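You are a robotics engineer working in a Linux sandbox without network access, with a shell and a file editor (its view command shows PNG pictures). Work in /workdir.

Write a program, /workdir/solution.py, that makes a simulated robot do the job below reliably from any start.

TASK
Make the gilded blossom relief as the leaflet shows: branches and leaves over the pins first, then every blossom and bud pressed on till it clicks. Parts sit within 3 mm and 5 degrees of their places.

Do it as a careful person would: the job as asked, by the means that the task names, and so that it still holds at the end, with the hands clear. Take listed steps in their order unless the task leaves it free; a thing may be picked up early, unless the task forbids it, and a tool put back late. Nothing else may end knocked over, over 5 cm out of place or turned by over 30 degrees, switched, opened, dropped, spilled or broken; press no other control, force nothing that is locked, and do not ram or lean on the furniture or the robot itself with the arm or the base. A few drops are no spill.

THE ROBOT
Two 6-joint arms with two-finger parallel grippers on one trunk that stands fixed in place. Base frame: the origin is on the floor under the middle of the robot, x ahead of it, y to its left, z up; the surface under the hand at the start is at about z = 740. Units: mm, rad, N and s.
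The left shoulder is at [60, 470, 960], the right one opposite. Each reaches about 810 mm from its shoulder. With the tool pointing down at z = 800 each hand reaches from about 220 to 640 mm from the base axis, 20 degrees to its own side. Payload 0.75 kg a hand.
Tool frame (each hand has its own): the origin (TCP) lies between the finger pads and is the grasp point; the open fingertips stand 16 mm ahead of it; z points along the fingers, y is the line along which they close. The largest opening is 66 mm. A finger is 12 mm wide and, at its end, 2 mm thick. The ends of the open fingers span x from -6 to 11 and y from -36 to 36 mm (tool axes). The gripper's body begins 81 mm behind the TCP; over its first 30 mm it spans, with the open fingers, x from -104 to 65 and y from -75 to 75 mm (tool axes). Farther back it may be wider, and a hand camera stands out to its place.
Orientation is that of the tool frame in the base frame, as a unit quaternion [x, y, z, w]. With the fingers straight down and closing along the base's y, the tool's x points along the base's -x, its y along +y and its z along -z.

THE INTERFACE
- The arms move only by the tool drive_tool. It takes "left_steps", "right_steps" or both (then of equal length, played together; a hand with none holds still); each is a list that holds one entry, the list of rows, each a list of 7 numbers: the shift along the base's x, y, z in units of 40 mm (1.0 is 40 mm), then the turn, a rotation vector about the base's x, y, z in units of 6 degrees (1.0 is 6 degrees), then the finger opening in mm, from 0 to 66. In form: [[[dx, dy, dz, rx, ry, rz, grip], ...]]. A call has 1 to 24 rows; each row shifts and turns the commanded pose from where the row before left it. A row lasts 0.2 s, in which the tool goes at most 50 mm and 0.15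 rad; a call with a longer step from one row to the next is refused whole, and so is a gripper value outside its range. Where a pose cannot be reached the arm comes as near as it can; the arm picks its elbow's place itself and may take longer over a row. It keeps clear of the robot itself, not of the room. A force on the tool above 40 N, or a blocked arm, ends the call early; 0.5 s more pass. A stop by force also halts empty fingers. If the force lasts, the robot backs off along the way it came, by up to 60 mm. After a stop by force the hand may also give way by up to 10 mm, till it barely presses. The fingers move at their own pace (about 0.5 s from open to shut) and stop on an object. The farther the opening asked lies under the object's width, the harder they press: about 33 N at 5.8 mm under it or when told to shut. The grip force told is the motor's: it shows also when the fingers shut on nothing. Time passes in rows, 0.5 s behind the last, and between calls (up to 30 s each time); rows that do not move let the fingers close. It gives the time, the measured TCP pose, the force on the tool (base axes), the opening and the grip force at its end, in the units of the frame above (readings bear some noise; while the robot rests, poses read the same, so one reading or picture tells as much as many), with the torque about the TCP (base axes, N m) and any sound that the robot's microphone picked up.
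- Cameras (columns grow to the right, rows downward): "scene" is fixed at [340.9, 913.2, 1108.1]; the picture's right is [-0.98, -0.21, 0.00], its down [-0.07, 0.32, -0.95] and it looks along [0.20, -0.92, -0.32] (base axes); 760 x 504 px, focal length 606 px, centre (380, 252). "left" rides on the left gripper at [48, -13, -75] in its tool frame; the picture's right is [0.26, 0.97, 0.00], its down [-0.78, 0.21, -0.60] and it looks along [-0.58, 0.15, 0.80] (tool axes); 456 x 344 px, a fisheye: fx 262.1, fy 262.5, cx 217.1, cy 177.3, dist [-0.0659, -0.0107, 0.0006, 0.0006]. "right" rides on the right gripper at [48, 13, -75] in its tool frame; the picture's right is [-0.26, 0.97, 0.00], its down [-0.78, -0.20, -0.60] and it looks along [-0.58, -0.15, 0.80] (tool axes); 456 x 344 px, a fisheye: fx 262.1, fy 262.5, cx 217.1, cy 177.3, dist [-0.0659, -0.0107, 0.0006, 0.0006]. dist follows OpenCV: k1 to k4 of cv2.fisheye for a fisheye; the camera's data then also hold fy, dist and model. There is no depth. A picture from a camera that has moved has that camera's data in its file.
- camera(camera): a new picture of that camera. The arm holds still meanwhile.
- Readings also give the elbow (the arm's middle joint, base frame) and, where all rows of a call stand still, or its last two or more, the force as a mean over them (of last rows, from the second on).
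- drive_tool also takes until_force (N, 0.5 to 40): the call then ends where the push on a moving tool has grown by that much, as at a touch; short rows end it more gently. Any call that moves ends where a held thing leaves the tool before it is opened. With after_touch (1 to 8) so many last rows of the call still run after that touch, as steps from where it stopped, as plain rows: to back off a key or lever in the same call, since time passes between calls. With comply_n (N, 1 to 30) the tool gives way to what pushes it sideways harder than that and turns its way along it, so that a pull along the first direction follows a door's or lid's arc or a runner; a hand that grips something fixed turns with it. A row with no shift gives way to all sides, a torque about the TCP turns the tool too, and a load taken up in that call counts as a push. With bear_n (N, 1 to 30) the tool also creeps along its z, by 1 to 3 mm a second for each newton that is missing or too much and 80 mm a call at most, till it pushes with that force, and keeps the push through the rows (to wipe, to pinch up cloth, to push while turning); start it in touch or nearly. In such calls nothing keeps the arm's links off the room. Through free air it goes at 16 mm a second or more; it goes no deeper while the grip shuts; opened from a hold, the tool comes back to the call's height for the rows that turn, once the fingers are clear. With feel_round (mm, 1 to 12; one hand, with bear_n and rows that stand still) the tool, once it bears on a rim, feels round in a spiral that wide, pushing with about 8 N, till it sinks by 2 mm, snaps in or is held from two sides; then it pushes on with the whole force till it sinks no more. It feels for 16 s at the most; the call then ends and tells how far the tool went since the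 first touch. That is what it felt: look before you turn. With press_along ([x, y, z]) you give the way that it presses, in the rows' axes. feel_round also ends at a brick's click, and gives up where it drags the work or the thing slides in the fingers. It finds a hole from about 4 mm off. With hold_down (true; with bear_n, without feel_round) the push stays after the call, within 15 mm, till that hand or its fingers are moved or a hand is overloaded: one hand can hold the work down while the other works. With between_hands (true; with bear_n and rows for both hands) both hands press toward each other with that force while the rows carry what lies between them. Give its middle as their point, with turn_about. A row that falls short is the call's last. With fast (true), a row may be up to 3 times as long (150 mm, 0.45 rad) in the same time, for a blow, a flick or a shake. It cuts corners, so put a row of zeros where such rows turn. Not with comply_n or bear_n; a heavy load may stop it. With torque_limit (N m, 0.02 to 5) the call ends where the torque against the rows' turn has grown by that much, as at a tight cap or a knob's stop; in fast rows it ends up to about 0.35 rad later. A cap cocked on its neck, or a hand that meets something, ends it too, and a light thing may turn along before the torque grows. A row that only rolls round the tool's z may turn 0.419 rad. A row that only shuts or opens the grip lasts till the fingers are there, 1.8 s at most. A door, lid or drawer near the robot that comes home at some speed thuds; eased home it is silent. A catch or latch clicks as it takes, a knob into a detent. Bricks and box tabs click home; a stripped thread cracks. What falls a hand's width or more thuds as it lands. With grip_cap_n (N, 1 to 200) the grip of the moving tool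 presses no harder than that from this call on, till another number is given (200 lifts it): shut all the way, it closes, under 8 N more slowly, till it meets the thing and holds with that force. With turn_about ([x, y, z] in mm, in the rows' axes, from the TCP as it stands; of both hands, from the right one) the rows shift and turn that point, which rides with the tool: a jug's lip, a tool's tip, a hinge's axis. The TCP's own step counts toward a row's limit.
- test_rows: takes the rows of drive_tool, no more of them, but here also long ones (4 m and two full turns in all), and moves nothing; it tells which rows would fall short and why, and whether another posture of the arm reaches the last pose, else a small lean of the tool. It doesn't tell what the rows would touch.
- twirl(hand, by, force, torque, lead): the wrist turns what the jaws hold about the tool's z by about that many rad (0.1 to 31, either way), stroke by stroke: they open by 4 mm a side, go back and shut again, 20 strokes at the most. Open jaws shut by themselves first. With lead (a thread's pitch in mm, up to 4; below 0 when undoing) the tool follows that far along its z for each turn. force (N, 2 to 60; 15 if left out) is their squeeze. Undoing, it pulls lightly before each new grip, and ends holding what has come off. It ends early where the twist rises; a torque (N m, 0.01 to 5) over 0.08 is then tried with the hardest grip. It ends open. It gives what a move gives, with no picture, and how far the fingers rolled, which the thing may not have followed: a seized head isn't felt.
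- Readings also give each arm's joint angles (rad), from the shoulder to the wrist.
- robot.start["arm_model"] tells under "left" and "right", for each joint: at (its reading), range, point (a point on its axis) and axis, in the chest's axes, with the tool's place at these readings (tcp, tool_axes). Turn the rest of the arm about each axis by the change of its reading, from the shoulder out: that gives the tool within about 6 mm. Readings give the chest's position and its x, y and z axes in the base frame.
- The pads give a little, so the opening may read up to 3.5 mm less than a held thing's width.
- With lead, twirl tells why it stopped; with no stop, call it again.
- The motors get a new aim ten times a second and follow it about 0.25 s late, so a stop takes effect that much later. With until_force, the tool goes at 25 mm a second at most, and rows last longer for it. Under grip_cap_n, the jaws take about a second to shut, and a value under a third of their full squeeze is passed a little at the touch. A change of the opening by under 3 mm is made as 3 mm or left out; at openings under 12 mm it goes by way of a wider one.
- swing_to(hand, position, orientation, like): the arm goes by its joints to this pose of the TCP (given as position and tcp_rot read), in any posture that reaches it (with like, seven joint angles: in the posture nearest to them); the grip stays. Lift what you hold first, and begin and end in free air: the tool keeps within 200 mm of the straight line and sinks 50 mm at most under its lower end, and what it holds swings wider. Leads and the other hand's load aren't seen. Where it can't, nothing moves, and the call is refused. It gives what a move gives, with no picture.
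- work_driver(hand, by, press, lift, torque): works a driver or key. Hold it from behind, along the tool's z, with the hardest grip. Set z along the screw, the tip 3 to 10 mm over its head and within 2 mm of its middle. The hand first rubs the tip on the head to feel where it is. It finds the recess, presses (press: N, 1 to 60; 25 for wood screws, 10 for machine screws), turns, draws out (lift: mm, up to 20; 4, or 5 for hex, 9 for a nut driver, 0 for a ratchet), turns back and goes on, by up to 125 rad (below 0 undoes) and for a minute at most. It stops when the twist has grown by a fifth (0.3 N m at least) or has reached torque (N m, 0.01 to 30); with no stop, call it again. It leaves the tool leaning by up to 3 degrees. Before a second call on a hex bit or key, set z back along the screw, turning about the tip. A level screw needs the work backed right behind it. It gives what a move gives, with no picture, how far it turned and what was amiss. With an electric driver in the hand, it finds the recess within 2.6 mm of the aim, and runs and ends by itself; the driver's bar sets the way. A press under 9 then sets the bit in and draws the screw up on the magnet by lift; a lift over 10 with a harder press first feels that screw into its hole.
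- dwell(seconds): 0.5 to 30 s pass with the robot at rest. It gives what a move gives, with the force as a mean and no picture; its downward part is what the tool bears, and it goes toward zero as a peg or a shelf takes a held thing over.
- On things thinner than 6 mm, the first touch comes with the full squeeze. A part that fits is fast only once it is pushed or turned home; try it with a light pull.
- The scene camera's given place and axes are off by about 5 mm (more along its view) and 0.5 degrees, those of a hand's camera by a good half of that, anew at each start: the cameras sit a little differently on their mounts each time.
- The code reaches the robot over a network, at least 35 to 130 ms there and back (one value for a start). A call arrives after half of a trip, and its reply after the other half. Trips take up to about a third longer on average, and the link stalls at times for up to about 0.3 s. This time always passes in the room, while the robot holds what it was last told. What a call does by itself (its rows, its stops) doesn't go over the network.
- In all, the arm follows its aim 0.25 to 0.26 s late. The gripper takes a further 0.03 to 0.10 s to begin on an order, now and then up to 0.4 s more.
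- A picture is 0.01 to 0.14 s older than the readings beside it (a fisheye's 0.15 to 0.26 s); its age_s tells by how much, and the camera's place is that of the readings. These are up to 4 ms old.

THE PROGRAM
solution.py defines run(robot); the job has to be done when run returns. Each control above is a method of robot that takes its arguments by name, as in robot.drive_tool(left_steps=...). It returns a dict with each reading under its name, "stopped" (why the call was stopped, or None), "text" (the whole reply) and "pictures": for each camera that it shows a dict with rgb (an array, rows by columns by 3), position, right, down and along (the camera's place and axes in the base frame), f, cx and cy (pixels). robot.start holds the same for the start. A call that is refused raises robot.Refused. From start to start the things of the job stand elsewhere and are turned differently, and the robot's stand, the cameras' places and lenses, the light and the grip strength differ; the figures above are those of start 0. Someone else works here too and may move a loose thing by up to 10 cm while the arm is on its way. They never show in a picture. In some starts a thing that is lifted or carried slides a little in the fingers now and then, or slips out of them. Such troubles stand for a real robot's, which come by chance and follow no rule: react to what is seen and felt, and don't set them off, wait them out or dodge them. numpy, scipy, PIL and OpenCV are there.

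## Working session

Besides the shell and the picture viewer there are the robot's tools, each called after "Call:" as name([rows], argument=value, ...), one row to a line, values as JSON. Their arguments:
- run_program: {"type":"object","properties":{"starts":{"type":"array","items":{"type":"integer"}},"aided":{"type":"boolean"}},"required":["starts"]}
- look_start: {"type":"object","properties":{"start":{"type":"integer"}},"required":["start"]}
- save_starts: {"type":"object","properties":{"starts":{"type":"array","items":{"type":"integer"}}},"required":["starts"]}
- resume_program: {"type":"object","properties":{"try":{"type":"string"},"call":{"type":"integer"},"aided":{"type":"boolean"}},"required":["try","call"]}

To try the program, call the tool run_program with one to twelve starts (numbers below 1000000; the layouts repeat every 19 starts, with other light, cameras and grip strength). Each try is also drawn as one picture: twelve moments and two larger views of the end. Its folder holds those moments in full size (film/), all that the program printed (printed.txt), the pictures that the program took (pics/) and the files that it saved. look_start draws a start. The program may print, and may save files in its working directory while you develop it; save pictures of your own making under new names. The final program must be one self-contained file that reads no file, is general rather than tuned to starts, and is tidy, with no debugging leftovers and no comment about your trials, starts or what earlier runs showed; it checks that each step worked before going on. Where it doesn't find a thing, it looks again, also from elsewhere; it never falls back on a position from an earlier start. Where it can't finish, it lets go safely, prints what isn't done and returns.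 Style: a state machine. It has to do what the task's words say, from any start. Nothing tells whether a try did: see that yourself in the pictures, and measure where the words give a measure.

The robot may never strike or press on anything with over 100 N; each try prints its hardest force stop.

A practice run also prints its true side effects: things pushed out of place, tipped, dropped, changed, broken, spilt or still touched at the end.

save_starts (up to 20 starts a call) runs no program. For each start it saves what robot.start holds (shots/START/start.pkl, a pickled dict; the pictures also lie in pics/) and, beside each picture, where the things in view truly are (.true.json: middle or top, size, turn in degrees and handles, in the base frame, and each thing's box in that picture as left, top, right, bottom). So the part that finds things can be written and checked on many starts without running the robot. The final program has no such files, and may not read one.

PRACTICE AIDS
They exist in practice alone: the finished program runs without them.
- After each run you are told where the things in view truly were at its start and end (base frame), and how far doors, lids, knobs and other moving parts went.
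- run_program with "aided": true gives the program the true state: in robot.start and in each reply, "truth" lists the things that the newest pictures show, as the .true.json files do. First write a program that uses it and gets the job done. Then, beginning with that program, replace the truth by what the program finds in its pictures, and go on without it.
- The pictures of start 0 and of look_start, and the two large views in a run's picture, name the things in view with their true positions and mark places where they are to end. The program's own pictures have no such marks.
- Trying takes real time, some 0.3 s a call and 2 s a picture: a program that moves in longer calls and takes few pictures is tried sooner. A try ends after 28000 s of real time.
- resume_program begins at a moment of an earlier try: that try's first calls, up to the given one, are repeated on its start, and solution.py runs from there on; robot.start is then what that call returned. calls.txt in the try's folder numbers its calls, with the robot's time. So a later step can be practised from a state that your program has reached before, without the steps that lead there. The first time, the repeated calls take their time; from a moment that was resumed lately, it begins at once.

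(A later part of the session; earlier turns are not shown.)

```bash
cd /workdir/dev; cat src/d_arm.py src/e_scene.py
```

```text
# ---------------------------------------------------------------- the arms

LINK_TO_TOOL = ry(np.pi / 2)
REACH = 592.
JOINTS = [0, 1, 3, 4, 5, 6]
STIFFNESS = np.array([43, 265, 227, 10, 37, 10]) * 1e3
TIP = np.array([4., 0., 14.])
OPEN = 66.


class Arm:
    """One arm's geometry and drive. `angles` are as the motors read them; `errors` turn them into true poses."""

    def __init__(self, robot, side):
        self.robot, self.side = robot, side
        self.sign = 1 if side == 'left' else -1
        model = robot.start['arm_model'][side]
        joints = np.array([model['point'][1], model['point'][3], model['point'][5], model['tcp']], float)
        self.shoulder = joints[0] + robot.start['chest position']
        self.lengths = norm(np.diff(joints, axis=0))
        self.senses, self.zeros, self.readings = np.array([-self.sign, 1, 1, -self.sign, 1, -self.sign]), 0., 0
        self.read(robot.start)
        self.aim, self.grip = self.angles + self.springs(self.angles)[0], OPEN
        self.halted, self.clicked, self.parked = False, False, False
        self.mount = inv(self.forward(self.angles)) @ Picture(robot.start['pictures'][side]).told
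        self.fingers, self.errors, self.finger_fits = inv(self.mount), np.zeros(12), []

    def forward(self, angles):
        upper = rz(angles[0]) @ ry(angles[1])
        lower = upper @ ry(angles[2])
        hand = lower @ rx(angles[3]) @ ry(angles[4]) @ rx(angles[5])
        return frame(hand @ LINK_TO_TOOL, self.shoulder + self.lengths @ [upper[:, 0], lower[:, 0], hand[:, 0]])

    def backward(self, pose):
        a, b, c = self.lengths
        wrist = pose[:3, 3] - c * pose[:3, 2] - self.shoulder
        d = min(norm(wrist), a + b - 1e-3)
        waist = np.arctan2(wrist[1], wrist[0])
        upper = -np.arctan2(wrist[2], norm(wrist[:2])) - np.arccos((a * a + d * d - b * b) / (2 * a * d))
        elbow = np.arccos((d * d - a * a - b * b) / (2 * a * b))
        m = (rz(waist) @ ry(upper + elbow)).T @ pose[:3, :3] @ LINK_TO_TOOL.T
        return np.array([waist, upper, elbow, np.arctan2(m[1, 0], -m[2, 0]), np.arccos(np.clip(m[0, 0], -1, 1)),
                         np.arctan2(m[0, 1], m[0, 2])])

    def slopes(self, angles):
        """How the tool turns and shifts, in its own axes, with each joint."""
        back = inv(self.forward(angles))
        return np.array([untwist(back @ self.forward(angles + step)) for step in np.eye(6) * 1e-5]).T / 1e-5

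    def shifts(self, point):
        """How a point of the tool shifts, in the base's axes, with each joint."""
        slopes = self.slopes(self.angles)
        return self.tool()[:3, :3] @ (slopes[3:] + np.cross(slopes[:3].T, point).T)

    def camera(self, angles, errors=None):
        errors = self.errors if errors is None else errors
        return self.forward(angles + errors[:6]) @ self.mount @ twist(errors[6:])

    def tool(self, angles=None):
        return self.camera(self.angles if angles is None else angles) @ self.fingers

    def angles_for(self, tool):
        return self.backward(tool @ inv(self.mount @ twist(self.errors[6:]) @ self.fingers)) - self.errors[:6]

    def stretch(self, tool):
        return norm(tool[:3, 3] - self.lengths[2] * tool[:3, 2] - self.shoulder)

    def reaches(self, tool):
        if not 230 < self.stretch(tool) < REACH:
            return False
        angles = self.angles_for(tool)
        return .3 < angles[4] < 2.1 and abs(angles[3]) < 1.7 and abs(angles[5]) < 2.8

    def bearing(self, point):
        return np.arctan2(point[1] - self.shoulder[1], point[0] - self.shoulder[0])

    def read(self, reply):
        """Blends the joints' readings with the tool's, which are finer in position."""
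        pose = frame(Rotation.from_quat(reply[self.side + '_tcp_rot']).as_matrix(), reply[self.side + '_position'])
        joints, angles = np.array(reply[self.side + '_joint angles'])[JOINTS] * self.senses, self.backward(pose)
        self.readings += 1
        self.zeros += (angles - joints - self.zeros) / self.readings
        weighted = self.slopes(angles) * np.repeat([.6, .006], 3)[:, None]
        self.angles = angles + np.linalg.solve(weighted.T @ weighted + np.eye(6), joints + self.zeros - angles)
        self.opening = reply[self.side + '_width']
        self.force = np.array(reply[self.side + '_wrist_force'])

    @staticmethod
    def springs(angles):
        """A joint rests at its aim less a sag, give or take its friction's slack; both grow with its load."""
        forearm = .6 * np.cos(angles[1] + angles[2])
        whole = np.cos(angles[1]) + forearm
        return (np.array([0, -.015 * whole, -.01 * forearm, 0, 0, 0]),
                np.array([.002, .003 + .008 * whole, .005, .0025, .003, .0025]))

    def learn(self, before, trust):
        """After a move in free air, a joint that went has used up its slack; that tells where its aim is."""
        sag, slack = self.springs(self.angles)
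        moved, lag = self.angles - before, self.aim - self.angles - sag
        self.aim = self.aim + trust * (np.clip(lag + np.sign(moved) * (abs(moved) > .0015), -slack, slack) - lag)

    def drive(self, aims, pace=45):
        """Leads the joints' aim through the given angles, by at most `pace` mm in a row, and rests."""
        rows, pose = [], self.forward(self.aim)
        for aim in aims:
            goal = self.forward(aim)
            move, turn = goal[:3, 3] - pose[:3, 3], logm(goal[:3, :3] @ pose[:3, :3].T)
            count = int(max(norm(move) / pace, norm(turn) / .14)) + 1
            rows += [(np.r_[move / count / 40, turn / count / (6 * DEG), self.grip].tolist(),
                      frame(expm(turn * k / count) @ pose[:3, :3], pose[:3, 3] + move * k / count))
                     for k in range(1, count + 1)]
            pose = goal
        rows.append(([0.] * 6 + [float(self.grip)], pose))
        for begin in range(0, len(rows), 24):
            batch = rows[begin:begin + 24]
            reply = self.robot.drive_tool(**{self.side + '_steps': [[row for row, _ in batch]]})
            self.read(reply)
            self.aim, self.parked = self.backward(batch[-1][1]), False
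            self.clicked |= 'snap' in reply['text']
            self.halted = bool(reply['stopped']) or 'out of reach' in reply['text']
            if self.halted:
                self.aim = self.angles
                break

    def move(self, tools, pace=45, free=True):
        """Goes through true tool poses, with the joints' sag and slack allowed for."""
        aims, path = [], [self.angles] + [self.angles_for(tool) for tool in tools]
        for before, goal in zip(path, path[1:]):
            sag, slack = self.springs(goal)
            aims.append(goal + sag + slack * np.clip((goal - before) / .003, -1, 1))
        self.drive(aims, pace)
        if free and not self.halted:
            self.learn(path[-2], [.2, .6, .5, .3, .5, .3])

    def nudge(self, step, point=TIP, free=True):
        """Shifts a point of the tool a little. The aim isn't turned, as the arm follows turns only in jerks."""
        effect, before = self.shifts(point), self.angles
        cause = np.linalg.solve(self.slopes(before), np.vstack([np.zeros((3, 3)), self.tool()[:3, :3].T]))
        sag, slack = self.springs(self.angles)
        lag, order = np.clip(self.aim - self.angles - sag, -slack, slack), np.zeros(3)
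        for _ in range(100):
            wound = lag + cause @ order
            order += .4 * (step - effect @ (wound - np.clip(wound, -slack, slack)))
        self.drive([self.backward(shift(order) @ self.forward(self.aim))], 5)
        if free and not self.halted:
            self.learn(before, .8)

    def press(self, force, point=TIP):
        """Winds the joints up so that a point of the tool pushes straight down; a force of 0 unwinds them."""
        windup = -force * self.shifts(point)[2] / STIFFNESS
        sag, slack = self.springs(self.angles)
        aim = self.angles + sag + windup + np.clip(windup, -slack, slack)
        self.drive([(self.aim + aim) / 2, aim])

    def set_grip(self, opening):
        self.grip = min(opening, OPEN)
        self.drive([])

    def miss(self, goal, point=TIP):
        return apply(goal, point) - apply(self.tool(), point)

    def route(self, goal, points):
        """Poses on the joints' straight way to a goal, lifted so that the given points of the tool don't dip."""
        start, end = self.angles, self.angles_for(goal)
        tools = [self.tool(angles) for angles in np.linspace(start, end, int(abs(end - start).max() / .08) + 2)]
        lows = np.array([apply(tool, points)[:, 2].min() for tool in tools])
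        lifts = np.maximum(np.linspace(lows[0], lows[-1], len(lows)) - lows, 0)
        return [shift(0, 0, lift) @ tool for lift, tool in zip(lifts, tools)][1:]

    def photograph(self):
        reply = self.robot.camera(camera=self.side)
        self.clicked |= 'snap' in reply['text']
        self.drive([])
        return Picture(reply['pictures'][self.side])


# ---------------------------------------------------------------- what is known of the table

SLIDES = np.vstack([np.zeros(4), np.diag([.25, .2, 4, 4]), -np.diag([.25, .2, 4, 4])])


class Part:
    """A loose part with its pose in the base frame. It is `known` once it has been seen from near by."""

    def __init__(self, kind, pose, known=False):
        self.kind, self.pose, self.known = kind, pose, known


class Place:
    """Where a part belongs, in the panel's axes, and where the part on it has been seen."""

    def __init__(self, kind, u, v, z):
        self.kind, self.pose, self.filled, self.clicked, self.tries = kind, shift(u, v, z), None, False, 0

    @property
    def skew(self):
        return wrap(yaw_of(self.filled), self.kind.period)

    def sits_on(self, pin):
        return norm(self.kind.holes + self.pose[:2, 3] - pin).min() < 1

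    def __str__(self):
        return '%s at (%.0f, %.0f)' % (self.kind.name, *self.pose[:2, 3])


class Hold:
    """A part's pose in the tool's axes. A picture tells its depth badly, so fits start from an anchor."""

    def __init__(self, kind, pose):
        self.kind, self.pose, self.anchor, self.depth_doubt, self.gauged = kind, pose, pose, 1., False

    def see(self, pose):
        slide = untwist(inv(self.anchor) @ pose)
        if norm(slide[:3]) > .06 or norm(slide[3:]) > 3:
            self.anchor, self.depth_doubt, self.gauged = pose, 1.5, False
        self.pose = pose

    def gauge(self, eye, lower_by):
        """Moves the part along the line of sight, since a touch has shown it to be that much lower."""
        ray = apply(inv(self.pose), eye) - [0, 0, self.kind.level]
        self.pose = self.anchor = self.pose @ shift(-lower_by * ray / ray[2])
        self.depth_doubt, self.gauged = .15, True


class View:
    def __init__(self, arm, picture):
        self.arm, self.picture, self.angles = arm, picture, arm.angles
        self.panel = None

    @property
    def camera(self):
        return self.arm.camera(self.angles)


class Scene:
    """A Kalman filter over both arms' errors and the panel's pose, and a list of the loose parts."""

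    PANEL_AT = slice(24, 28)
    ARM_DOUBT = np.r_[[.012] * 3, [.045] * 3, [.007] * 3, [2.5] * 3]
    ARM_NOISE = np.r_[[.0007] * 3, [.0015] * 3, [.0005] * 3, [.15] * 3]

    def __init__(self, arms):
        self.state = np.r_[np.zeros(24), 520, 0, 740, 0]
        self.doubt = spread(self.ARM_DOUBT, self.ARM_DOUBT, 1, 1, 1.5, .01)
        self.share = {arm: slice(12 * n, 12 * n + 12) for n, arm in enumerate(arms)}
        for arm in arms:
            arm.errors = self.state[self.share[arm]]
        self.panel_known, self.creep, self.parts = False, (0, 0), []
        self.places = [Place(kind, *kind.middle, FACE) for kind in BRANCHES]
        self.places += [Place(LEAF, u, v, FACE) for u, v in LEAF_PINS]
        self.places += [Place(kind, u, v, SHOULDER) for kind, pins in
                        ((BUD, LEAF_PINS), (PINK, PINK_PINS), (WHITE, WHITE_PINS)) for u, v in pins]

    @property
    def panel(self):
        return flat(*self.state[self.PANEL_AT])

    @property
    def table(self):
        return self.state[26]

    def relief(self, without=None):
        """The panel with what lies on it, as solids in the panel's axes."""
        return PANEL.solids + [solid for place in self.places if place.filled is not None and place is not without
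                               for solid in moved(place.kind.solids, place.filled)]

    def loosen_panel(self, distance, angle, pose=None):
        """Allows for the panel having moved, to a given pose if that is known."""
        self.doubt[self.PANEL_AT, self.PANEL_AT] += spread(distance, distance, 0, angle)
        if pose is not None:
            self.state[[24, 25, 27]] = pose[0, 3], pose[1, 3], yaw_of(pose)

    def view(self, arm, picture):
        """Finds the fingers in a new picture, which tells where the camera sits on the hand, and blots them out."""
        if arm.opening > 60 and len(arm.finger_fits) < 7:
            match = picture.match(finger_solids(arm.opening)[:2], inv(arm.mount), spread([.007] * 3, [3] * 3), widest=16)
            arm.finger_fits.append(untwist(arm.mount @ match.pose))
            arm.fingers = inv(arm.mount) @ twist(np.median(arm.finger_fits, 0))
        picture.hide((finger_solids(arm.opening), arm.fingers), 3)
        return View(arm, picture)

    def forecast(self, view, body):
        """A body's pose in the camera's axes, how it hangs on the state, and the doubt about it."""
        def seen(state):
            return inv(view.arm.camera(view.angles, state[self.share[view.arm]])) @ body(state)

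        pose, slopes = seen(self.state), np.zeros((6, 28))
        for k in np.r_[self.share[view.arm], self.PANEL_AT]:
            slopes[:, k] = untwist(inv(pose) @ seen(self.state + 1e-5 * np.eye(28)[k])) / 1e-5
        noise = slopes[:, self.share[view.arm]] * self.ARM_NOISE
        return pose, slopes, slopes @ self.doubt @ slopes.T + noise @ noise.T

    def settle_waists(self):
        """Takes the waists' errors as known, since one arm's views can't tell them from the panel's pose."""
        for k in (0, 12):
            self.doubt -= np.outer(self.doubt[k], self.doubt[k]) / (self.doubt[k, k] + 1e-9)
        self.creep = .7, .003

    def find_panel(self, view, others=(), anywhere=True):
        """Fits the panel to a view, where it was or else anywhere, and learns from that."""
        self.loosen_panel(*self.creep)
        solids = self.relief()
        match = self.fit_panel(view, self.panel, solids, others) if self.panel_known else Match(None, None)
        if match.score < .75 and anywhere:
            found = view.picture.candidates(PANEL, view.camera, self.table, (450, 0), 280, 2)
            poses = [pose @ turn for _, pose in found for turn in PANEL.turns] + [self.panel] * self.panel_known
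            best = max((self.fit_panel(view, pose, solids, others, 50) for pose in poses),
                       key=lambda rival: rival.merit, default=match)
            if best.merit > max(1.3 * match.merit, 45) and best.score > .55:
                match, self.panel_known = best, True
                self.loosen_panel(50, .5, view.camera @ match.pose)
        if match.score < .5 or match.agreeing < 30:
            return False
        before = self.state.copy()
        for _ in range(2):
            guess, slopes, doubt = self.forecast(view, lambda state: flat(*state[self.PANEL_AT]))
            gain = self.doubt @ slopes.T @ np.linalg.inv(doubt)
            self.state[:] = before + gain @ (untwist(inv(guess) @ match.pose) + slopes @ (self.state - before))
        self.doubt -= gain @ (doubt - match.covariance) @ gain.T
        self.doubt = (self.doubt + self.doubt.T) / 2
        view.panel = view.camera @ match.pose
        return True

    def fit_panel(self, view, pose, solids, others, slack=0):
        """Fits the panel near a pose; the slack is in mm, on top of the filter's doubt."""
        offset = inv(self.panel) @ pose
        guess, _, doubt = self.forecast(view, lambda state: flat(*state[self.PANEL_AT]) @ offset)
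        doubt += spread(0, 0, slack / 100, slack, slack, 0)
        pixels = 3 * view.picture.focal[0] * np.sqrt(np.trace(doubt[3:, 3:]) + 1e4 * doubt[2, 2]) / norm(guess[:3, 3])
        return view.picture.match(solids, guess, doubt, others, max(6, pixels))

    def fit_part(self, view, kind, pose, others=(), lean=.004, widest=10):
        """Fits a part that lies level near the given pose."""
        guess, _, doubt = self.forecast(view, lambda state: shift(0, 0, state[26] - self.table) @ pose)
        doubt += spread(lean, lean, .001 if kind is BUD else .15, 6, 6, 50 * lean)
        return view.picture.match(kind.solids, guess, doubt, others, widest)

    def things(self, camera, without=None):
        """The panel and the loose parts, as bodies in a camera's axes."""
        return [(self.relief(), inv(camera) @ self.panel)] + [(part.kind.solids, inv(camera) @ part.pose)
                                                              for part in self.parts if part is not without]

    def refit(self, view, part):
        """Finds a loose part again from near by; tells whether it still lies there."""
        kind, others = part.kind, self.things(view.camera, part)
        lean = .004 if kind is kind.upright else .06
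        for turn in [0, .33, -.33] if kind in (LEAF, PINK, WHITE) else [0]:
            match = self.fit_part(view, kind, part.pose @ frame(rz(turn * kind.period)), others, lean, 16)
            if match.score > (.55 if part.known else .75):
                part.pose, part.known = self.grounded(view, kind, view.camera @ match.pose), True
                return True
        return False

    def grounded(self, view, kind, pose):
        """A fit's depth is unsure, so a tumbled part near the floor is slid along the line of sight till it rests there."""
        points = apply(pose, kind.skin)
        gap = (points[:, 2] - self.table - FACE * self.on_panel(points, -3)).min()
        if kind is kind.upright or not -10 < gap < 3.5:
            return pose
        ray = pose[:3, 3] - view.camera[:3, 3]
        return shift(-gap * ray / ray[2]) @ pose

    def find_fallen(self, view, kind, middle, half):
        """Matches for a part that may lie any way up, on the table or the panel, the best first."""
        picture, camera, guesses = view.picture, view.camera, []
        others = self.things(camera)
        for solids, pose in others:
            picture.hide(([solid for solid in solids if solid.colour == kind.colour], pose), 1)
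        for lying, raised in product(attitudes(kind), (False, True)):
            if self.on_panel(np.r_[middle[:2], 0], half * (1 if raised else -1)) == raised:
                found = picture.candidates(lying, camera, self.table + raised * (FACE + 3), middle, half, 4, True)
                guesses += [(score, pose @ lying.attitude) for score, pose in found
                            if self.on_panel(pose[:3, 3], 15 if raised else -15) == raised and within_table(pose[:3, 3])]
        lean = .15 if kind in BRANCHES else .3
        matches = []
        for _, pose in sorted(guesses, key=lambda guess: -guess[0])[:30]:
            middle = shift(0, 0, kind.level)
            match = picture.match(moved(kind.solids, inv(middle)), inv(camera) @ pose @ middle,
                                  spread([lean] * 3, [5] * 3), others, 10)
            matches.append(Match(match.pose @ inv(middle), match.covariance, match.agreeing, match.visible))
        return sorted(matches, key=lambda match: -match.merit)

    def add_fallen(self, view, kind, match):
        pose = view.camera @ match.pose
        if lean_of(pose) < 12 * DEG and pose[2, 3] < self.table + 5:
            part = Part(kind, flat(*pose[:2, 3], self.table, yaw_of(pose)), True)
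        else:
            tumbled = Tumbled(kind, pose[:3, :3])
            part = Part(tumbled, self.grounded(view, tumbled, pose @ inv(tumbled.attitude)), True)
        self.parts.append(part)

    def carry_along(self, before):
        """Loose parts on the panel go with it."""
        for part in self.parts:
            if (abs((inv(before) @ part.pose)[:2, 3]) < HALF_PANEL).all():
                part.pose = self.panel @ inv(before) @ part.pose

    def check_place(self, view, place):
        """Fits the part on a place and tells whether it sits down on its pins; its turn is noted."""
        if view.panel is None:
            return False
        kind, panel = place.kind, inv(view.camera) @ view.panel
        seat = place.pose @ frame(rz(round(yaw_of(place.filled) / kind.period) * kind.period))
        doubt = spread(.03, .03, 1e-3 if kind is BUD else .05, 1, 1, 2)
        match = view.picture.match(kind.solids, panel @ seat, doubt, [(self.relief(place), panel)])
        error = inv(panel @ seat) @ match.pose
        if (match.score < .55 or match.agreeing < 25 or norm(error[:2, 3]) > 2.5 or abs(error[2, 3]) > 3
                or lean_of(error) > 4 * DEG):
            return False
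        place.filled = seat @ frame(rz(yaw_of(error) * (kind not in BRANCHES)))
        return True

    def fit_held(self, view, hold):
        """Fits a part between the fingers, near where it was gripped or, if it has slid, farther off."""
        def fit(tool_twist, slack, depth, widest):
            guess = view.arm.fingers @ shift(middle) @ twist(np.array(tool_twist, float)) @ shift(-middle) @ hold.anchor
            doubt = spread(np.array([.03, .03, 1e-3 if kind is BUD else .03, 1.5, 1.5]) * slack, depth)
            return view.picture.match(kind.solids, guess, doubt, behind, widest, shaded=True)

        kind = hold.kind
        middle = apply(hold.anchor, [0, 0, kind.level]) if kind not in BRANCHES else TIP
        behind = [(self.relief(), inv(view.camera) @ self.panel)]
        match = fit([0] * 6, 1, hold.depth_doubt, 6)
        if match.score < .75:
            rivals = [fit([0, lean, turn, x, 0, z], 3, 3, 10) for lean, turn, x, z in SLIDES]
            best = max(rivals, key=lambda rival: rival.merit)
            match = best if best.merit > 1.15 * match.merit else match
        if match.score > .45:
            hold.see(inv(view.arm.fingers) @ match.pose)
        return match.score > .45

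    def on_panel(self, point, margin=0.):
        return (abs(apply(inv(self.panel), point)[..., :2]) < HALF_PANEL + margin).all(-1)

    def fast(self, place):
        """Whether the part on a place has clicked home, or lies under one that has."""
        return any(other.clicked and place.sits_on(other.pose[:2, 3]) for other in self.places)

    def tumbled(self):
        return [part for part in self.parts if part.kind is not part.kind.upright]

    def find_parts(self, view, middle, kinds=KINDS, half=240):
        """Updates the list of loose parts from a square of the table; gives those that were seen."""
        picture, camera, found = view.picture, view.camera, []
        panel = [(PANEL.solids[:1], inv(camera) @ self.panel)]
        for kind in kinds:
            for _, rough in picture.candidates(kind, camera, self.table, middle, half, 2 if kind in BRANCHES else 7):
                distance = norm(rough[:3, 3] - camera[:3, 3])
                if self.on_panel(rough[:3, 3]) or not within_table(rough[:3, 3]) or distance > 480:
                    continue
                match = self.fit_part(view, kind, rough, panel, widest=10 if distance < 220 else 6)
                outline = picture.focal[0] / distance * (330 if kind in BRANCHES else 2 * np.pi * kind.radius) / 1.6
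                least = (.65, .45) if kind in BRANCHES else (.45, .25)
                if match.score > least[0] and match.agreeing > least[1] * outline:
                    found.append((match.score * match.merit / outline, Part(kind, camera @ match.pose)))
        seen = []
        for _, part in sorted(found, key=lambda pair: -pair[0]):
            if not any(overlap(part, other) for other in seen + self.tumbled()):
                seen.append(part)
        for old in list(self.parts):
            points = apply(inv(camera) @ old.pose, np.c_[old.kind.discs[:, :2], old.kind.discs[:, 3] / 2])
            plain = (old.kind in kinds and (abs(old.pose[:2, 3] - middle[:2]) < half).all() and norm(points).max() < 330
                     and all(picture.shows(picture.project(points + off)).all() for off in np.vstack([np.eye(3), -np.eye(3)]) * 14))
            if plain or any(overlap(old, part) for part in seen):
                self.parts.remove(old)
        self.parts += seen
        return seen


def within_table(point):
    return 185 < point[0] < 820 and abs(point[1]) < 680


def discs_of(kind, pose):
    """A thing's covering discs in the base frame: x, y, radius, top."""
    tops = apply(pose, kind.discs[:, [0, 1, 3]])
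    return np.c_[tops[:, :2], kind.discs[:, 2], tops[:, 2]]


def overlap(a, b):
    these, those = discs_of(a.kind, a.pose), discs_of(b.kind, b.pose)
    near = norm(these[:, None, :2] - those[None, :, :2]) < .7 * (these[:, None, 2] + those[None, :, 2])
    return max(near.any(0).mean(), near.any(1).mean()) > .3 or (a.kind.upright is b.kind.upright in BRANCHES)
```

```bash
cd /workdir/dev; cat src/f_plan.py; cat cases.py tracer.py
```

```text
# ---------------------------------------------------------------- ways to hold things

TILTS = np.array([0, 10, 18, 25, 32, 38, 44]) * DEG
RESCUE_TILTS = np.array([-38, -25, 0, 25, 44]) * DEG
STEEPEST_FITTING = 26 * DEG
TIGHT = 100
PIN_OPENING, PUSH_GAP = 24, 9
STAND_FRONT, STAND_TOP = 185., 836.
HAND_BODY = np.array([(x, y, -81) for x in np.linspace(-104, 65, 12) for y in np.linspace(-75, 75, 11)]
                     + [(x, y, -69) for x in (40, 53, 66) for y in np.linspace(-28, 28, 6)])


def hand_points(opening):
    """Points on the fingers' skin and under the hand's body, in the tool's axes."""
    rings = [FINGER_TIP + (FINGER_WAIST - FINGER_TIP) * share for share in (0, .08, .16, .26, .38, .55, .75, 1)]
    skin = np.vstack([np.linspace(corners[k], corners[k + 2], 5) for corners in rings for k in (0, 1)])
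    skin = np.vstack([skin, FINGER_ROOT]) + [0, opening / 2, 0]
    return np.vstack([skin, skin * [1, -1, 1], HAND_BODY])


OPEN_HAND = hand_points(OPEN)


def clearance(points, discs, bottom=-np.inf):
    """The least gap between points and upright columns."""
    points = points[(points[:, 2] < discs[:, 3].max(initial=-1e3) + 10) & (points[:, 2] > bottom)]
    level = norm(points[:, None, :2] - discs[None, :, :2]) - discs[:, 2]
    return np.maximum(level, points[:, None, 2] - discs[:, 3]).min(initial=10)


class Grip:
    """The tool's pose in a part's axes: the pads meet at `point`, with the fingertips at the height `tip`.

    `snug` is how the part moves as the pads close; `righting` is the cost of then putting it down upright."""

    def __init__(self, point, heading, tilt, tip, width, cost=0., spare=12):
        turn = pointing(heading, tilt)
        depth = (point[2] - tip - 5 * abs(np.sin(tilt))) / np.cos(tilt)
        self.tool = frame(turn, point - turn @ [3.9, 0, 16.9 - depth])
        self.point, self.tilt, self.width, self.opening = point, abs(tilt), width, width + spare
        self.cost, self.snug, self.righting = cost + (tilt / .3) ** 2, np.eye(4), 0.


def room_on(branch, tool, width):
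    """The gap between the half-open fingers and the rest of a branch."""
    return clearance(apply(tool, np.vstack([hand_points(width + 3), hand_points(width + 12)])), branch.discs, -1)


def branch_pinches(branch):
    """Points along a branch's thick limb, with its heading, width and height there."""
    return [((x, y, 4.5), np.arctan2(b[1] - a[1], b[0] - a[0]), width, height)
            for a, b in branch.spans for x, y, width, height in np.linspace(a, b, 6)[1:-1] if height > 8]


@cache
def grips_for(kind):
    if kind is not kind.upright:
        return list(rescue_grips(kind))
    if kind is BUD:
        return [Grip((0, 0, 8), 0, tilt, 3, 16) for tilt in TILTS]
    if kind is LEAF:
        return [Grip((0, 0, 5), heading * DEG, tilt, 1.2, 37) for heading in (7.5, 37.5) for tilt in TILTS]
    if kind not in BRANCHES:
        return [Grip((0, 0, 11), side * np.pi / 2, tilt, 3, 2 * kind.radius - 1) for side in (1, -1) for tilt in TILTS]
    grips = []
    for (point, heading, width, _), turn, tilt in product(branch_pinches(kind), (0, np.pi), TILTS):
        grip = Grip(point, heading + turn, tilt, 1.2, width, (norm(point[:2]) / 20) ** 2)
        room = room_on(kind, grip.tool, width)
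        grip.cost += 3 * max(0, 1 - room)
        if room > .2 and norm(point[:2]) < 52:
            grips.append(grip)
    return grips


def rescue_grips(kind):
    """Grips on a tumbled part, across it or from its top to its underside, whichever lies more or less level."""
    upright, attitude = kind.upright, kind.attitude
    if upright in BRANCHES:
        pinches = [(point, *way) for point, heading, width, height in branch_pinches(upright)
                   for way in ((rz(heading)[:, 1], width), (UP, height))]
    else:
        usual, height = grips_for(upright)[0], upright.discs[0, 3]
        downhill = np.arctan2(attitude[2, 1], attitude[2, 0])
        pinches = [(usual.point, rz(downhill + turn)[:, 1], usual.width) for turn in np.arange(8) * np.pi / 8]
        pinches.append(((0, 0, height / 2), UP, height))
    for (point, closing, width), side, tilt, spare in product(pinches, (1, -1), RESCUE_TILTS, (12, 4)):
        point, closing = apply(attitude, point), attitude[:3, :3] @ closing
        heading, slope = np.arctan2(closing[1], closing[0]), np.arcsin(np.clip(closing[2], -1, 1))
        if abs(slope) > (46 if upright in BRANCHES else 25) * DEG or (spare < 12 and upright in BRANCHES):
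            continue
        grip = Grip(point, heading + side * np.pi / 2, tilt, max(1.2, point[2] - 5.5), width,
                    (slope / .2) ** 2 + (norm(point[:2]) / 25) ** 2 + 12 - spare, spare)
        grip.snug = frame(expm(slope * rz(heading)[:, 1]), point) @ shift(-point)
        tool = inv(grip.snug @ attitude) @ grip.tool
        if upright not in BRANCHES or room_on(upright, tool, width) > 0:
            lean = way_down(upright, tool, width)[1]
            helps = lean < max((20 if upright is BUD else 50) * DEG, lean_of(attitude) - 85 * DEG)
            grip.righting = (lean / .25) ** 2 if helps else np.inf
            yield grip


def way_down(kind, tool, width):
    """The tool's poses that put a held part down as nearly upright as the hand's bulk allows, and the lean that is left.

    A branch that is held upside down by one end is stood on the other, and swivels down between the pads."""
    axis = np.cross(tool[:3, 2], -UP)
    axis, hand, pinch = axis / (norm(axis) + 1e-9), hand_points(width + 12), apply(tool, TIP)
    for lean in np.arange(0, np.pi, 3 * DEG):
        up = expm(axis * lean)[2]
        heights, tilt = kind.skin @ up, np.arccos(np.clip(-up @ tool[:3, 2], -1, 1))
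        lift = max(heights.min() - (apply(tool, hand) @ up - 5 * (hand[:, 2] < -60)).min(), 0)
        if lift < 4 and tilt < 76 * DEG:
            break
    swivels = kind in BRANCHES and lean > .2 and abs(axis @ tool[:3, 1]) > .9 and heights.max() < pinch @ up + 25
    foot, way = kind.skin[heights.argmin()], []
    for share in np.linspace(0, 1, 8) if swivels else [0]:
        point = [*foot[:2], lift] + expm(axis * lean * (1 - share)) @ (pinch - foot)
        way.append(frame(expm(axis * (lean + (tilt - 30 * DEG) * share)) @ tool[:3, :3], point) @ shift(-TIP))
    return way, 0 if swivels else lean


class Errand:
    """An arm takes a part with a grip: to its place, to a spot on the table as it lies, or else to set it upright."""

    def __init__(self, arm, part, grip, place=None, spot=None):
        self.arm, self.part, self.grip, self.place, self.spot = arm, part, grip, place, spot
        self.kind = part.kind.upright if spot is None else part.kind
        self.taken_with = None

    def take(self):
        """The hold on the part, now that the fingers have shut on it."""
        self.taken_with = self.arm.tool()
        attitude = self.part.kind.attitude @ inv(self.kind.attitude)
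        return Hold(self.kind, inv(self.taken_with) @ self.part.pose @ self.grip.snug @ attitude)


class Stroke:
    """An arm leads a point of the panel along a line: a pin between the fingers, or an edge before them."""

    def __init__(self, arm, tool, handle, move, panel, pinched):
        self.arm, self.tool, self.handle, self.move, self.pinched = arm, inv(panel) @ tool, handle, move, pinched
        self.poses = slid(panel, handle, move)


def slid(panel, handle, move):
    """The panel's poses while one point of it is led along a straight line."""
    poses = [panel]
    for _ in range(10):
        lever, step = poses[-1][:2, :2] @ handle, move[:2] / 10
        turn = (lever[0] * step[1] - lever[1] * step[0]) / (100 ** 2 + lever @ lever)
        poses.append(shift(*(step - turn * np.array([-lever[1], lever[0]])), 0) @ poses[-1] @ frame(rz(turn)))
    return poses


def distance_left(panel, goal):
    return np.hypot(apart(panel, goal), 90 * wrap(yaw_of(panel) - yaw_of(goal)))


def way_between(a, b):
    return [shift((b - a)[:3, 3] * share) @ a @ frame(rz(yaw_of(inv(a) @ b) * share)) for share in np.linspace(0, 1, 8)]


def gap_to_panel(discs, poses):
    points = np.c_[discs[:, :2], np.zeros(len(discs))]
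    return min((norm(np.maximum(abs(apply(inv(pose), points)[:, :2]) - HALF_PANEL, 0)) - discs[:, 2]).min()
               for pose in poses)


def gap_to_stand(points):
    return np.maximum(points[:, 0] - STAND_FRONT, points[:, 2] - STAND_TOP).min()


class Planner:
    """Weighs tool poses by the arm's comfort and the room round the hand."""

    def __init__(self, scene, arms):
        self.scene, self.arms = scene, arms
        self.chance = np.random.default_rng(0)

    def columns(self, without=None):
        """All that stands up from the table or the panel, as covering discs."""
        scene = self.scene
        things = [(part.kind, part.pose) for part in scene.parts if part is not without]
        things += [(place.kind, scene.panel @ place.filled) for place in scene.places
                   if place.filled is not None and place is not without]
        return np.vstack([discs_of(PANEL, scene.panel)[1:]] + [discs_of(*thing) for thing in things])

    def room(self, tool, opening, columns):
        points = apply(tool, hand_points(opening))
        local = apply(inv(self.scene.panel), points)
        beside = np.maximum((abs(local[:, :2]) - HALF_PANEL).max(1), local[:, 2] - FACE)
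        room = min(clearance(points, columns[norm(columns[:, :2] - tool[:2, 3]) < 160]), gap_to_stand(points))
        return room if self.scene.on_panel(tool[:3, 3]) and beside.min() > 0 else min(room, beside.min())

    def strain(self, arm, tool):
        if not arm.reaches(tool):
            return np.inf
        angles = arm.angles_for(tool)
        if tool[0, 3] < 340 and gap_to_stand(apply(arm.forward(angles), OPEN_HAND)) < 1:
            return np.inf
        return ((max(arm.stretch(tool) - 520, 0) / 25) ** 2 + (angles[5] / 1.2) ** 2 + (angles[3] / .8) ** 2
                + (max(.6 - angles[4], 0) / .2) ** 2)

    def cost(self, arm, tool, grip, columns):
        room = min(self.room(tool, opening, columns) for opening in (grip.width + 2, grip.opening - 2))
        return self.strain(arm, tool) + max(6 - room, 0) ** 2 / 3 + TIGHT * (room < .5) if room > -1.5 else np.inf

    def best_turn(self, arm, kind, tool, grip, pose, columns):
        """The least cost and its tool pose, over the turns of a part that look alike; `tool` is in the part's axes."""
        best = np.inf, None
        tools = [pose @ turn @ tool for turn in kind.turns]
        for strain, tool in sorted(((self.strain(arm, tool), tool) for tool in tools), key=first):
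            if strain >= best[0]:
                break
            best = min(best, (self.cost(arm, tool, grip, columns), tool), key=first)
        return best

    def costs(self, kind, pose, thing=None, steepest=np.pi):
        """For each arm and each of the kind's grips, the cost of holding it at a pose."""
        columns = self.columns(thing)
        return np.array([[self.best_turn(arm, kind, grip.tool, grip, pose, columns)[0]
                          if grip.tilt < steepest else np.inf for grip in grips_for(kind)] for arm in self.arms])

    def viewpoints(self, target, distance, tilt, busy):
        """An arm and two poses from which its camera sees a point aslant, from different sides."""
        ways = []
        for arm, heading, lean in product(self.arms, np.arange(16) * np.pi / 8, (0, .2, .35, .5, .7, .9)):
            turn = pointing(heading, lean)
            tool = frame(turn, target - turn @ apply(inv(arm.fingers), distance * np.array([0, -.2, .98])))
            tool[2, 3] += max(self.scene.table + 55 - apply(tool, OPEN_HAND)[:, 2].min(), 0)
            cost = min(self.strain(arm, tool), arm.stretch(tool) + 1e3) + ((lean - tilt) / .15) ** 2 + 2 * (arm is not busy)
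            ways.append((cost, arm, heading, tool))
        pairs = [(a[0] + b[0] + ((abs(wrap(a[2] - b[2])) - np.pi / 2) / .25) ** 2, a[1], a[3], b[3])
                 for a, b in combinations(sorted(ways, key=first)[:50], 2) if a[1] is b[1]]
        return min(pairs, key=first)[1:]

    def taking(self, part, setbacks=0):
        """The costs of taking a part; after setbacks they are shuffled a little, so that other grips get a turn."""
        own = [grip.cost + self.chance.uniform(0, 2 * setbacks) for grip in grips_for(part.kind)]
        return self.costs(part.kind, part.pose, part) + own

    def errand(self, part, costs, **goal):
        arm, grip = np.unravel_index(costs.argmin(), costs.shape)
        return Errand(self.arms[arm], part, grips_for(part.kind)[grip], **goal)

    def fitting(self, places, setbacks):
        """The next errand for places of one kind: straight to a place if one grip will do, else by way of the table."""
        kind = places[0].kind
        parts = [part for part in self.scene.parts if part.kind is kind]
        if not parts:
            return None
        takes = np.array([self.taking(part, setbacks) for part in parts])
        puts = np.array([self.costs(kind, self.scene.panel @ place.pose, place, STEEPEST_FITTING) for place in places])
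        totals = takes[:, None] + puts[None]
        least = np.minimum(totals.min((2, 3)), 1e4)
        i, j = min(zip(*linear_sum_assignment(least)), key=lambda pair: least[pair])
        if least[i, j] < TIGHT:
            return self.errand(parts[i], totals[i, j], place=places[j])
        easiest = takes.min((1, 2)).argmin()
        errand = self.detour(parts[easiest], takes[easiest], puts.min(0), [self.scene.panel])
        return errand if errand or least[i, j] == 1e4 else self.errand(parts[i], totals[i, j], place=places[j])

    def righting(self, setbacks):
        """An errand that sets a tumbled part upright, or else lays it where that can be done."""
        for part in self.scene.tumbled():
            take, put = self.taking(part, setbacks), np.array([[grip.righting for grip in grips_for(part.kind)]] * 2)
            if (take + put).min() < take.min() + put.min() + 25:
                return self.errand(part, take + put)
            errand = self.detour(part, take, put, [self.scene.panel])
            if errand:
                return errand
        return None

    def detour(self, part, take, put, panel_poses):
        """An errand to a spot from which the part can be taken again with one of the grips that `put` allows."""
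        if take.min() == np.inf or put.min() == np.inf:
            return None
        taker, putter = (self.arms[costs.min(1).argmin()] for costs in (take, put + .01 * np.minimum(take, 50)))
        for spot in islice(self.free_spots(part, taker, putter, panel_poses), 60):
            there = self.costs(part.kind, spot, part)
            if (take + there).min() < take.min() + 20 and (put + there).min() < put.min() + 20:
                return self.errand(part, take + there, spot=spot)
        return None

    def free_spots(self, part, taker, putter, panel_poses):
        """Poses on the table with room round them, those that suit both arms first."""
< truncated lines 287-343 >
..., 0), (0, 1)], [(-1, 0), (0, 1)]]):
            ahead, normal = max(wanted @ inward, 0), panel[:3, :2] @ inward
            moves = fan(ahead * normal + np.clip(wanted @ along, -.4 * ahead, .4 * ahead) * panel[:3, :2] @ along, 80)
            for share in np.linspace(-.8, .8, 17):
                handle = (share * along - inward) * HALF_PANEL
                start = apply(panel, [*handle, 11]) - (PUSH_GAP + 8) * normal
                ways += [(handle, move, start, normal) for move in moves if move @ normal > .9 * norm(move)]
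        return self.best_stroke(ways, goal, False)

    def best_stroke(self, ways, goal, pinched):
        """Ways are a handle, its move, where the fingertips start, and the line along which they had best close."""
        panel, columns, best, least = self.scene.panel, self.columns(), None, np.inf
        lefts = [distance_left(slid(panel, *way[:2])[-1], goal) for way in ways]
        for left, (handle, move, start, line) in sorted(zip(lefts, ways), key=first):
            if left > min(least, distance_left(panel, goal) - 6):
                break
            along = np.arctan2(line[1], line[0])
            skews = (0, .4, -.4) if pinched else (0, .5, 1, 1.5, -.5, -1, -1.5)
            for arm, side, skew, tilt in product(self.arms, (1, -1), skews, TILTS[:5]):
                grip = Grip(start + 3 * UP, along + side * np.pi / 2 + skew, tilt, start[2], 0, 20 * pinched * skew ** 2)
                tools, opening = [grip.tool, shift(move) @ grip.tool], PIN_OPENING * pinched
                cost = left + 2 * (grip.cost + sum(self.strain(arm, tool) for tool in tools))
                if (cost < least and self.room(grip.tool, opening, columns) > (.5 if pinched else 5)
                        and gap_to_stand(apply(tools[1], hand_points(opening))) > 8):
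                    best, least = Stroke(arm, grip.tool, handle, move, panel, pinched), cost
        return best


def fan(move, longest):
    """Level moves about a wanted one."""
    move = move * (1, 1, 0)
    return [rz(turn) @ move * min(share, longest / (norm(move) + 1e-6))
            for turn in (0, .15, -.15, .3, -.3) for share in {1, 1 if norm(move) > longest else .7}]
"""dev only: drops parts and stores views of them with the truth"""
import tracer
from tracer import *
def truth_of(j,kind,near):
    want=kind.name
    c=[t for t in T.rec.truth or [] if t['name']==want or (kind is R.BUD and 'bud' in t['name'])]
    off=j.true_off
    known=[apply(p.pose,[0,0,0])[:2] for p in j.scene.parts if p.kind.upright is kind]+[apply(j.scene.panel,p.pose[:3,3])[:2] for p in j.scene.places if p.kind is kind and p.filled is not None]
    c=[t for t in c if kind in R.BRANCHES or all(norm(np.array(t['centre'][:2])+off-k)>22 for k in known)]
    return min(c,key=lambda t:norm(np.array(t['centre'][:2])-near[:2]),default=None)
def shoot(j,target,distance,tilt):
    arm,*tools=j.planner.viewpoints(np.array(target,float),distance,tilt,j.arm); j.use(arm); out=[]
    for tool in tools:
        arm.grip=OPEN; j.travel(tool); data=T.rec.camera(camera=arm.side)['pictures'][arm.side]; arm.drive([])
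        v=j.scene.view(arm,Picture(data)); j.scene.find_panel(v,anywhere=False); out.append((arm.side,arm.angles,{k:x for k,x in data.items()},v.panel,T.rec.truth))
    return out
def trial(j,rng,part,over,n):
    take=j.planner.taking(part)+np.array([-1.3*(g.tilt/.3)**2 for g in grips_for(part.kind)])
    if take.min()>90: return
    j.errand=j.planner.errand(part,take,spot=np.eye(4)); j.setbacks=0
    if j.pick()!=j.set_down: return
    arm=j.arm; kind=part.kind; want=rng.choice([20,70,110,135,135])*DEG; best=None
    for _ in range(1500):
        p=apply(j.scene.panel,[rng.uniform(-130,130),rng.uniform(-100,60),0]) if over else np.array([rng.uniform(280,560),arm.sign*rng.uniform(120,520),j.scene.table])
        tool=frame(rz(rng.uniform(-np.pi,np.pi))@ry(np.pi-rng.uniform(-110,110)*DEG)@rz(rng.uniform(-.5,.5)),p)
        tool=shift(0,0,j.scene.table+(58 if over else 45)-apply(tool,j.extremes())[:,2].min())@tool
        c=j.planner.strain(arm,tool)/5+abs(lean_of(tool@j.hold.pose)-want)/.1+1e3*(gap_to_stand(apply(tool,OPEN_HAND))<30)+1e3*(not over and j.scene.on_panel(p,130))+1e3*(clearance(np.array([p]),j.planner.columns())<9.9 and not over)
        if best is None or c<best[0]: best=c,tool
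    tool=best[1]; j.travel(shift(0,0,25)@tool); arm.move([tool]); log('INJECT',kind.name,f2(tool[:3,3],0),'lean %.0f'%(lean_of(tool@j.hold.pose)/DEG),over)
    j.hold=None; arm.set_grip(OPEN); arm.move([arm.tool()@shift(0,0,-30)])
    last=np.r_[tool[:2,3],j.scene.table+10]; wide=shoot(j,last,290,.1); t=None
    for w in wide:
        T.rec.truth=w[-1]; t=truth_of(j,kind,last) or t
    if t is None: log('  lost'); near=[]
    else:
        at=np.array(t['centre'])+np.r_[j.true_off,0]; near=shoot(j,at,200 if kind in BRANCHES else 175,.35)
        log('  TRUE',t['centre'],t['tilt'])
    os.makedirs('cases',exist_ok=True); Pk(open('cases/%02d.pkl'%n,'wb')).dump((j,kind,last,wide,near,t))
    if t is not None:
        vs=[j.scene.view(j.arm,Picture(w[2])) for w in near[-1:]]
        m=j.scene.find_fallen(vs[0],kind,at,25)
        if m and m[0].score>.5: j.scene.add_fallen(vs[0],kind,m[0])
def collect(j):
    rng=np.random.default_rng(int(abs(T.rec.start['left_position'][0]*977+T.rec.start['right_position'][1]*131)))
    fit=rng.random()<.5; state=j.calibrate
    while not (state==j.choose and (not fit or j.step==2)):
        try: state=state()
        except R.Dropped: state=j.recover
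        if state is None: return
    j.find_panel(); t=[t for t in T.rec.truth if 'panel' in t['name']][0]; j.true_off=j.scene.panel[:2,3]-t['centre'][:2]
    parts=[p for p in j.scene.parts if p.kind in KINDS]; rng.shuffle(parts); parts.sort(key=lambda p:p.kind in (PINK,WHITE))
    for n,part in enumerate(parts[:14]):
        if part not in j.scene.parts: continue
        try: trial(j,rng,part,rng.random()<(.6 if fit else .25),n)
        except R.Dropped: j.hold=None
def run(robot): tracer.run(robot,collect)
"""dev only: logs what the job does"""
import pickle,time,copy,sys,os
from dbg import *
import relief as R
from rec import Rec,folder
STATES='calibrate search hunt twist plan_pull slide choose pick carry align gauge insert fasten withdraw check press_home reopen set_down recover inspect put_back plan_push finish'.split()
f2=lambda v,n=1:'['+' '.join('%.*f'%(n,x) for x in np.ravel(v))+']'
six=lambda P:f2(untwist(P)*[57.3,57.3,57.3,1,1,1])
class T: job=None; rec=None; k=0; fits=[]; nudges=[]; ms=[]; out=None
def log(*a): print(*a,file=T.out,flush=True)
def wrapm(cls,name,after=None,before=None):
    f=getattr(cls,name)
    def g(s,*a,**k):
        b=before(s,*a,**k) if before else None
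        r=f(s,*a,**k)
        if after: after(s,r,b,*a,**k)
        return r
    g.__name__=name; setattr(cls,name,g)
def mark(view,body,shaded=False): view.marks=getattr(view,'marks',[])+[(body,shaded)]
def flush():
    v=getattr(T,'view',None)
    if v is not None:
        m=getattr(v,'marks',[]); cv2.imwrite('v%03d.jpg'%v.k,draw(v.picture,[b for b,_ in m],text='%d %s'%(v.k,v.state),shaded=any(s for _,s in m)),[1,88]); T.view=None
def install():
    def st(name):
        def b(j): T.state=name; name in('choose','plan_pull','plan_push','recover','hunt','align','press_home','check') and not os.path.exists('ck/%d.pkl'%T.rec.n) and checkpoint(j,name); e=j.errand; log('%s #%d t%.0f sb%d'%(name.upper(),T.rec.n,T.rec.last['clock'],j.setbacks),*([e.arm.side,e.kind.name,f2(e.part.pose[:3,3],0),'tilt %.0f'%(e.grip.tilt/DEG),'->',e.place or ('upright' if e.spot is None else f2(e.spot[:2,3],0)),*(['lean %.0f w %.0f cost %.1f'%(lean_of(e.part.kind.attitude)/DEG,e.grip.width,e.grip.cost)] if e.part.kind is not e.part.kind.upright else [])] if name=='pick' else [j.stroke.arm.side,j.stroke.handle,f2(j.stroke.move,0),'from',f2(j.scene.state[24:]*[1,1,1,57.3]),'expect',f2(j.stroke.poses[-1][:2,3]),round(yaw_of(j.stroke.poses[-1])/DEG),'tilt %.0f'%(180-lean_of(j.stroke.tool)/DEG)] if name=='slide' else []))
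        wrapm(R.Job,name,before=b)
    for n in STATES+getattr(T,'more',[]):
        if hasattr(R.Job,n): st(n)
    def a(s,v,b,*x): flush(); T.k+=1; v.k=T.k; v.state=T.state; v.call=T.rec.n; T.view=v
    wrapm(R.Scene,'view',a)
    def a(s,r,b,view,others=(),anywhere=True):
        if r: mark(view,(s.relief(),inv(view.camera)@view.panel))
        if not r or b is None or apart(b,view.panel)>2 or T.state in('calibrate','slide') or T.last.score<.75: log('  v%d panel'%view.k,r,'%.2f %d'%(T.last.score,T.last.agreeing),f2(s.state[24:]*[1,1,1,57.3]),six(inv(b)@view.panel) if r else '',f2(view.arm.errors[:6]/DEG) if T.state=='calibrate' else '')
    wrapm(R.Scene,'find_panel',a,lambda s,*x,**k:setattr(T,'last',Match(None,None)) or s.panel)
    def a(s,r,b,*x,**k): T.last=max(T.last,r,key=lambda m:m.merit)
    wrapm(R.Scene,'fit_panel',a)
    def a(s,r,b,*x,**k): T.m=r; T.ms.append(r)
    wrapm(R.Picture,'match',a)
    def a(s,r,b,view,*x,**k):
        for p in r: mark(view,(p.kind.solids,inv(view.camera)@p.pose))
        log('  v%d parts'%view.k,' '.join(p.kind.name[:2] for p in r),'missing',[k.name[:2] for k in T.job.missing()],len(s.parts))
    wrapm(R.Scene,'find_parts',a)
    def a(s,r,b,view,part): mark(view,(part.kind.solids,T.m.pose)); log('  v%d refit'%view.k,r,'%.2f %d'%(T.m.score,T.m.agreeing),six(inv(b)@part.pose))
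    wrapm(R.Scene,'refit',a,lambda s,v,p:p.pose)
    def a(s,r,b,view,kind,middle,half):
        if r: mark(view,(kind.solids,r[0].pose))
        log('  v%d fallen %s %d:'%(view.k,kind.name,half),' | '.join('%.2f %d %s lean %.0f'%(m.score,m.agreeing,f2((view.camera@m.pose)[:3,3]-[0,0,s.table],0),lean_of(view.camera@m.pose)/DEG) for m in r[:3]))
    wrapm(R.Scene,'find_fallen',a)
    def a(s,r,b,view,kind,match):
        p=s.parts[-1]; P=p.pose@p.kind.attitude; mid=apply(P,[0,0,kind.level])
        near=sorted([t for t in T.rec.truth or [] if 'centre' in t and 'panel' not in t['name']],key=lambda t:norm(np.array(t['centre'])[:2]-mid[:2]))[:1]
        log('  ADDED',p.kind.name,f2(mid),'lean %.0f'%(lean_of(P)/DEG),'floor %.1f'%(p.pose[2,3]-s.table),'panel' if s.on_panel(mid) else '',*['TRUE %s %s tilt %s z %s'%(t['name'],t['centre'],t.get('tilt'),t.get('foot_top_z')) for t in near])
        T.fits.append(dict(what='fallen',k=view.k,call=view.call,kind=kind.name,pose=match.pose,camera=view.camera,score=match.score))
    wrapm(R.Scene,'add_fallen',a)
    def a(s,r,b,errand,hold):
        if errand.part.kind is not errand.part.kind.upright or lean_of(r[0]@hold.pose)>.05: log('    landing',f2(errand.spot[:3,3],0),'n',len(r),'tilt %.0f'%(180-lean_of(r[0])/DEG),'lean %.0f'%(lean_of(r[0]@hold.pose)/DEG),f2(errand.arm.angles_for(r[0]),2))
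    wrapm(R.Planner,'landing',a)
    def a(s,r,b,view,hold):
        m=max(T.ms,key=lambda m:m.merit); P=view.arm.fingers@hold.pose; kind=hold.kind
        mark(view,(kind.solids,P),True); log('  v%d held %.2f %d w%.1f%s'%(view.k,m.score,m.agreeing,view.arm.opening,'*'*(len(T.ms)>1)),six(inv(b)@hold.pose))
        T.fits.append(dict(what='held',state=T.state,k=view.k,call=view.call,kind=kind.name,pose=P,before=view.arm.fingers@b,fingers=view.arm.fingers,opening=view.arm.opening,panel=inv(view.camera)@s.panel,filled=[p.filled for p in s.places],seat=T.job.seat))
    wrapm(R.Scene,'fit_held',a,lambda s,v,h:setattr(T,'ms',[]) or h.pose)
    wrapm(R.Hold,'gauge',lambda s,r,b,eye,by:log('    gauged %.1f'%by))
    def a(s,r,b,view,place):
        if view.panel is None: return
        P=inv(view.camera)@view.panel; e=inv(P@place.pose)@T.m.pose; e=frame(rz(-round(yaw_of(e)/place.kind.period)*place.kind.period))@e if 0 else e@frame(rz(-round(yaw_of(e)/place.kind.period)*place.kind.period))
        if T.state!='inspect': mark(view,(place.kind.solids,T.m.pose))
        if T.state!='inspect' or not r: log('  v%d check'%view.k,place,r,'%.2f %d'%(T.m.score,T.m.agreeing),six(e))
        T.fits.append(dict(what='check',k=view.k,call=view.call,kind=place.kind.name,place=s.places.index(place),good=r,pose=T.m.pose,error=e,score=T.m.score,fingers=view.arm.fingers,opening=view.arm.opening,panel=P,filled=[p.filled for p in s.places]))
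    wrapm(R.Scene,'check_place',a)
    def where(j):
        if j.hold is None or j.seat is None or T.state=='set_down': return ''
        e=inv(j.panel)@j.arm.tool()@j.hold.pose; d=j.panel[:3,:3]@(e[:3,3]-j.seat[:3,3]); d=rz(-j.arm.bearing(j.arm.tool()[:3,3]))@d
        return f2([d[0],d[1],e[2,3]])
    def a(s,r,b,step,point=TIP,free=True,**k):
        T.nudges.append(dict(side=s.side,state=T.state,free=free,step=step,went=apply(s.tool(),point)-b[0],angles=b[1],aim=b[2],angles1=s.angles,aim1=s.aim,point=point,force=s.force,call=T.rec.n))
        if T.state=='set_down' and not free: T.trail.append('F'+f2(s.force,0))
        if T.state in('insert','gauge'): T.trail.append(where(T.job)+('' if free else 'F%.0f'%s.force[2]))
        if T.state=='slide' and not free: T.trail.append(f2(s.force,0)+'w%.0f'%s.opening)
    wrapm(R.Arm,'nudge',a,lambda s,step,point=TIP,*x,**k:(apply(s.tool(),point),s.angles,s.aim))
    def a(s,r,b,force,point=TIP):
        if force: T.trail.append('P%d%s%s%s'%(force,where(T.job),f2(s.force,0),'!' if s.clicked else ''))
        elif T.trail: log('   ',*T.trail); T.trail=[]
    wrapm(R.Arm,'press',a)
    wrapm(R.Job,'let_go',before=lambda s,**k:s.errand.place and T.state=='fasten' and T.trail.append('end'+where(s)))
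    def a(s,r,b,goal,tol,point=TIP,*x,**k):
        if not r: log('    settle failed',f2(s.arm.miss(goal,point)),s.arm.halted,f2(s.arm.force))
    wrapm(R.Job,'settle',a)
    def a(s,r,b,w):
        if w==0: log('    shut',s.opening)
    wrapm(R.Arm,'set_grip',a)
    T.trail=[]; T.state='start'
class Pk(pickle.Pickler):
    def persistent_id(s,o):
        if type(o) is R.Kind: return ('k',o.name)
        if isinstance(o,Rec): return ('r',)
class Un(pickle.Unpickler):
    def persistent_load(s,i): return T.rec if i[0]=='r' else {k.name:k for k in R.KINDS+[R.PANEL]}[i[1]]
def checkpoint(j,name):
    os.makedirs('ck',exist_ok=True); Pk(open('ck/%d.pkl'%T.rec.n,'wb')).dump((j,name,T.k))
def restore(run,call):
    import glob
    j,name,T.k=Un(open(folder(run)+'/ck/%d.pkl'%call,'rb')).load(); T.rec.n=T.rec.first=call
    for a in j.arms: a.errors=j.scene.state[j.scene.share[a]]
    new=R.Job.__new__(R.Job); return j,name
def go(j,state):
    first=j.calibrate; j.calibrate=lambda:(delattr(j,'calibrate'),getattr(j,state))[1]; j.run()
def run(robot,setup=None,resume=None):
    T.out=open('trace.txt','w'); install(); T.rec=Rec(robot,log); t=time.time()
    if resume: T.job,name=restore(*resume); setup=setup or (lambda j:go(j,name))
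    else: T.job=R.Job(T.rec)
    try:
        (setup or R.Job.run)(T.job)
    finally:
        flush(); T.rec.save(); pickle.dump((T.fits,T.nudges),open('fits.pkl','wb')); print('calls',T.rec.n,'views',T.k,'clock',T.rec.last['clock'],'cpu %.0f'%time.process_time(),'wall %.0f'%(time.time()-t))
```

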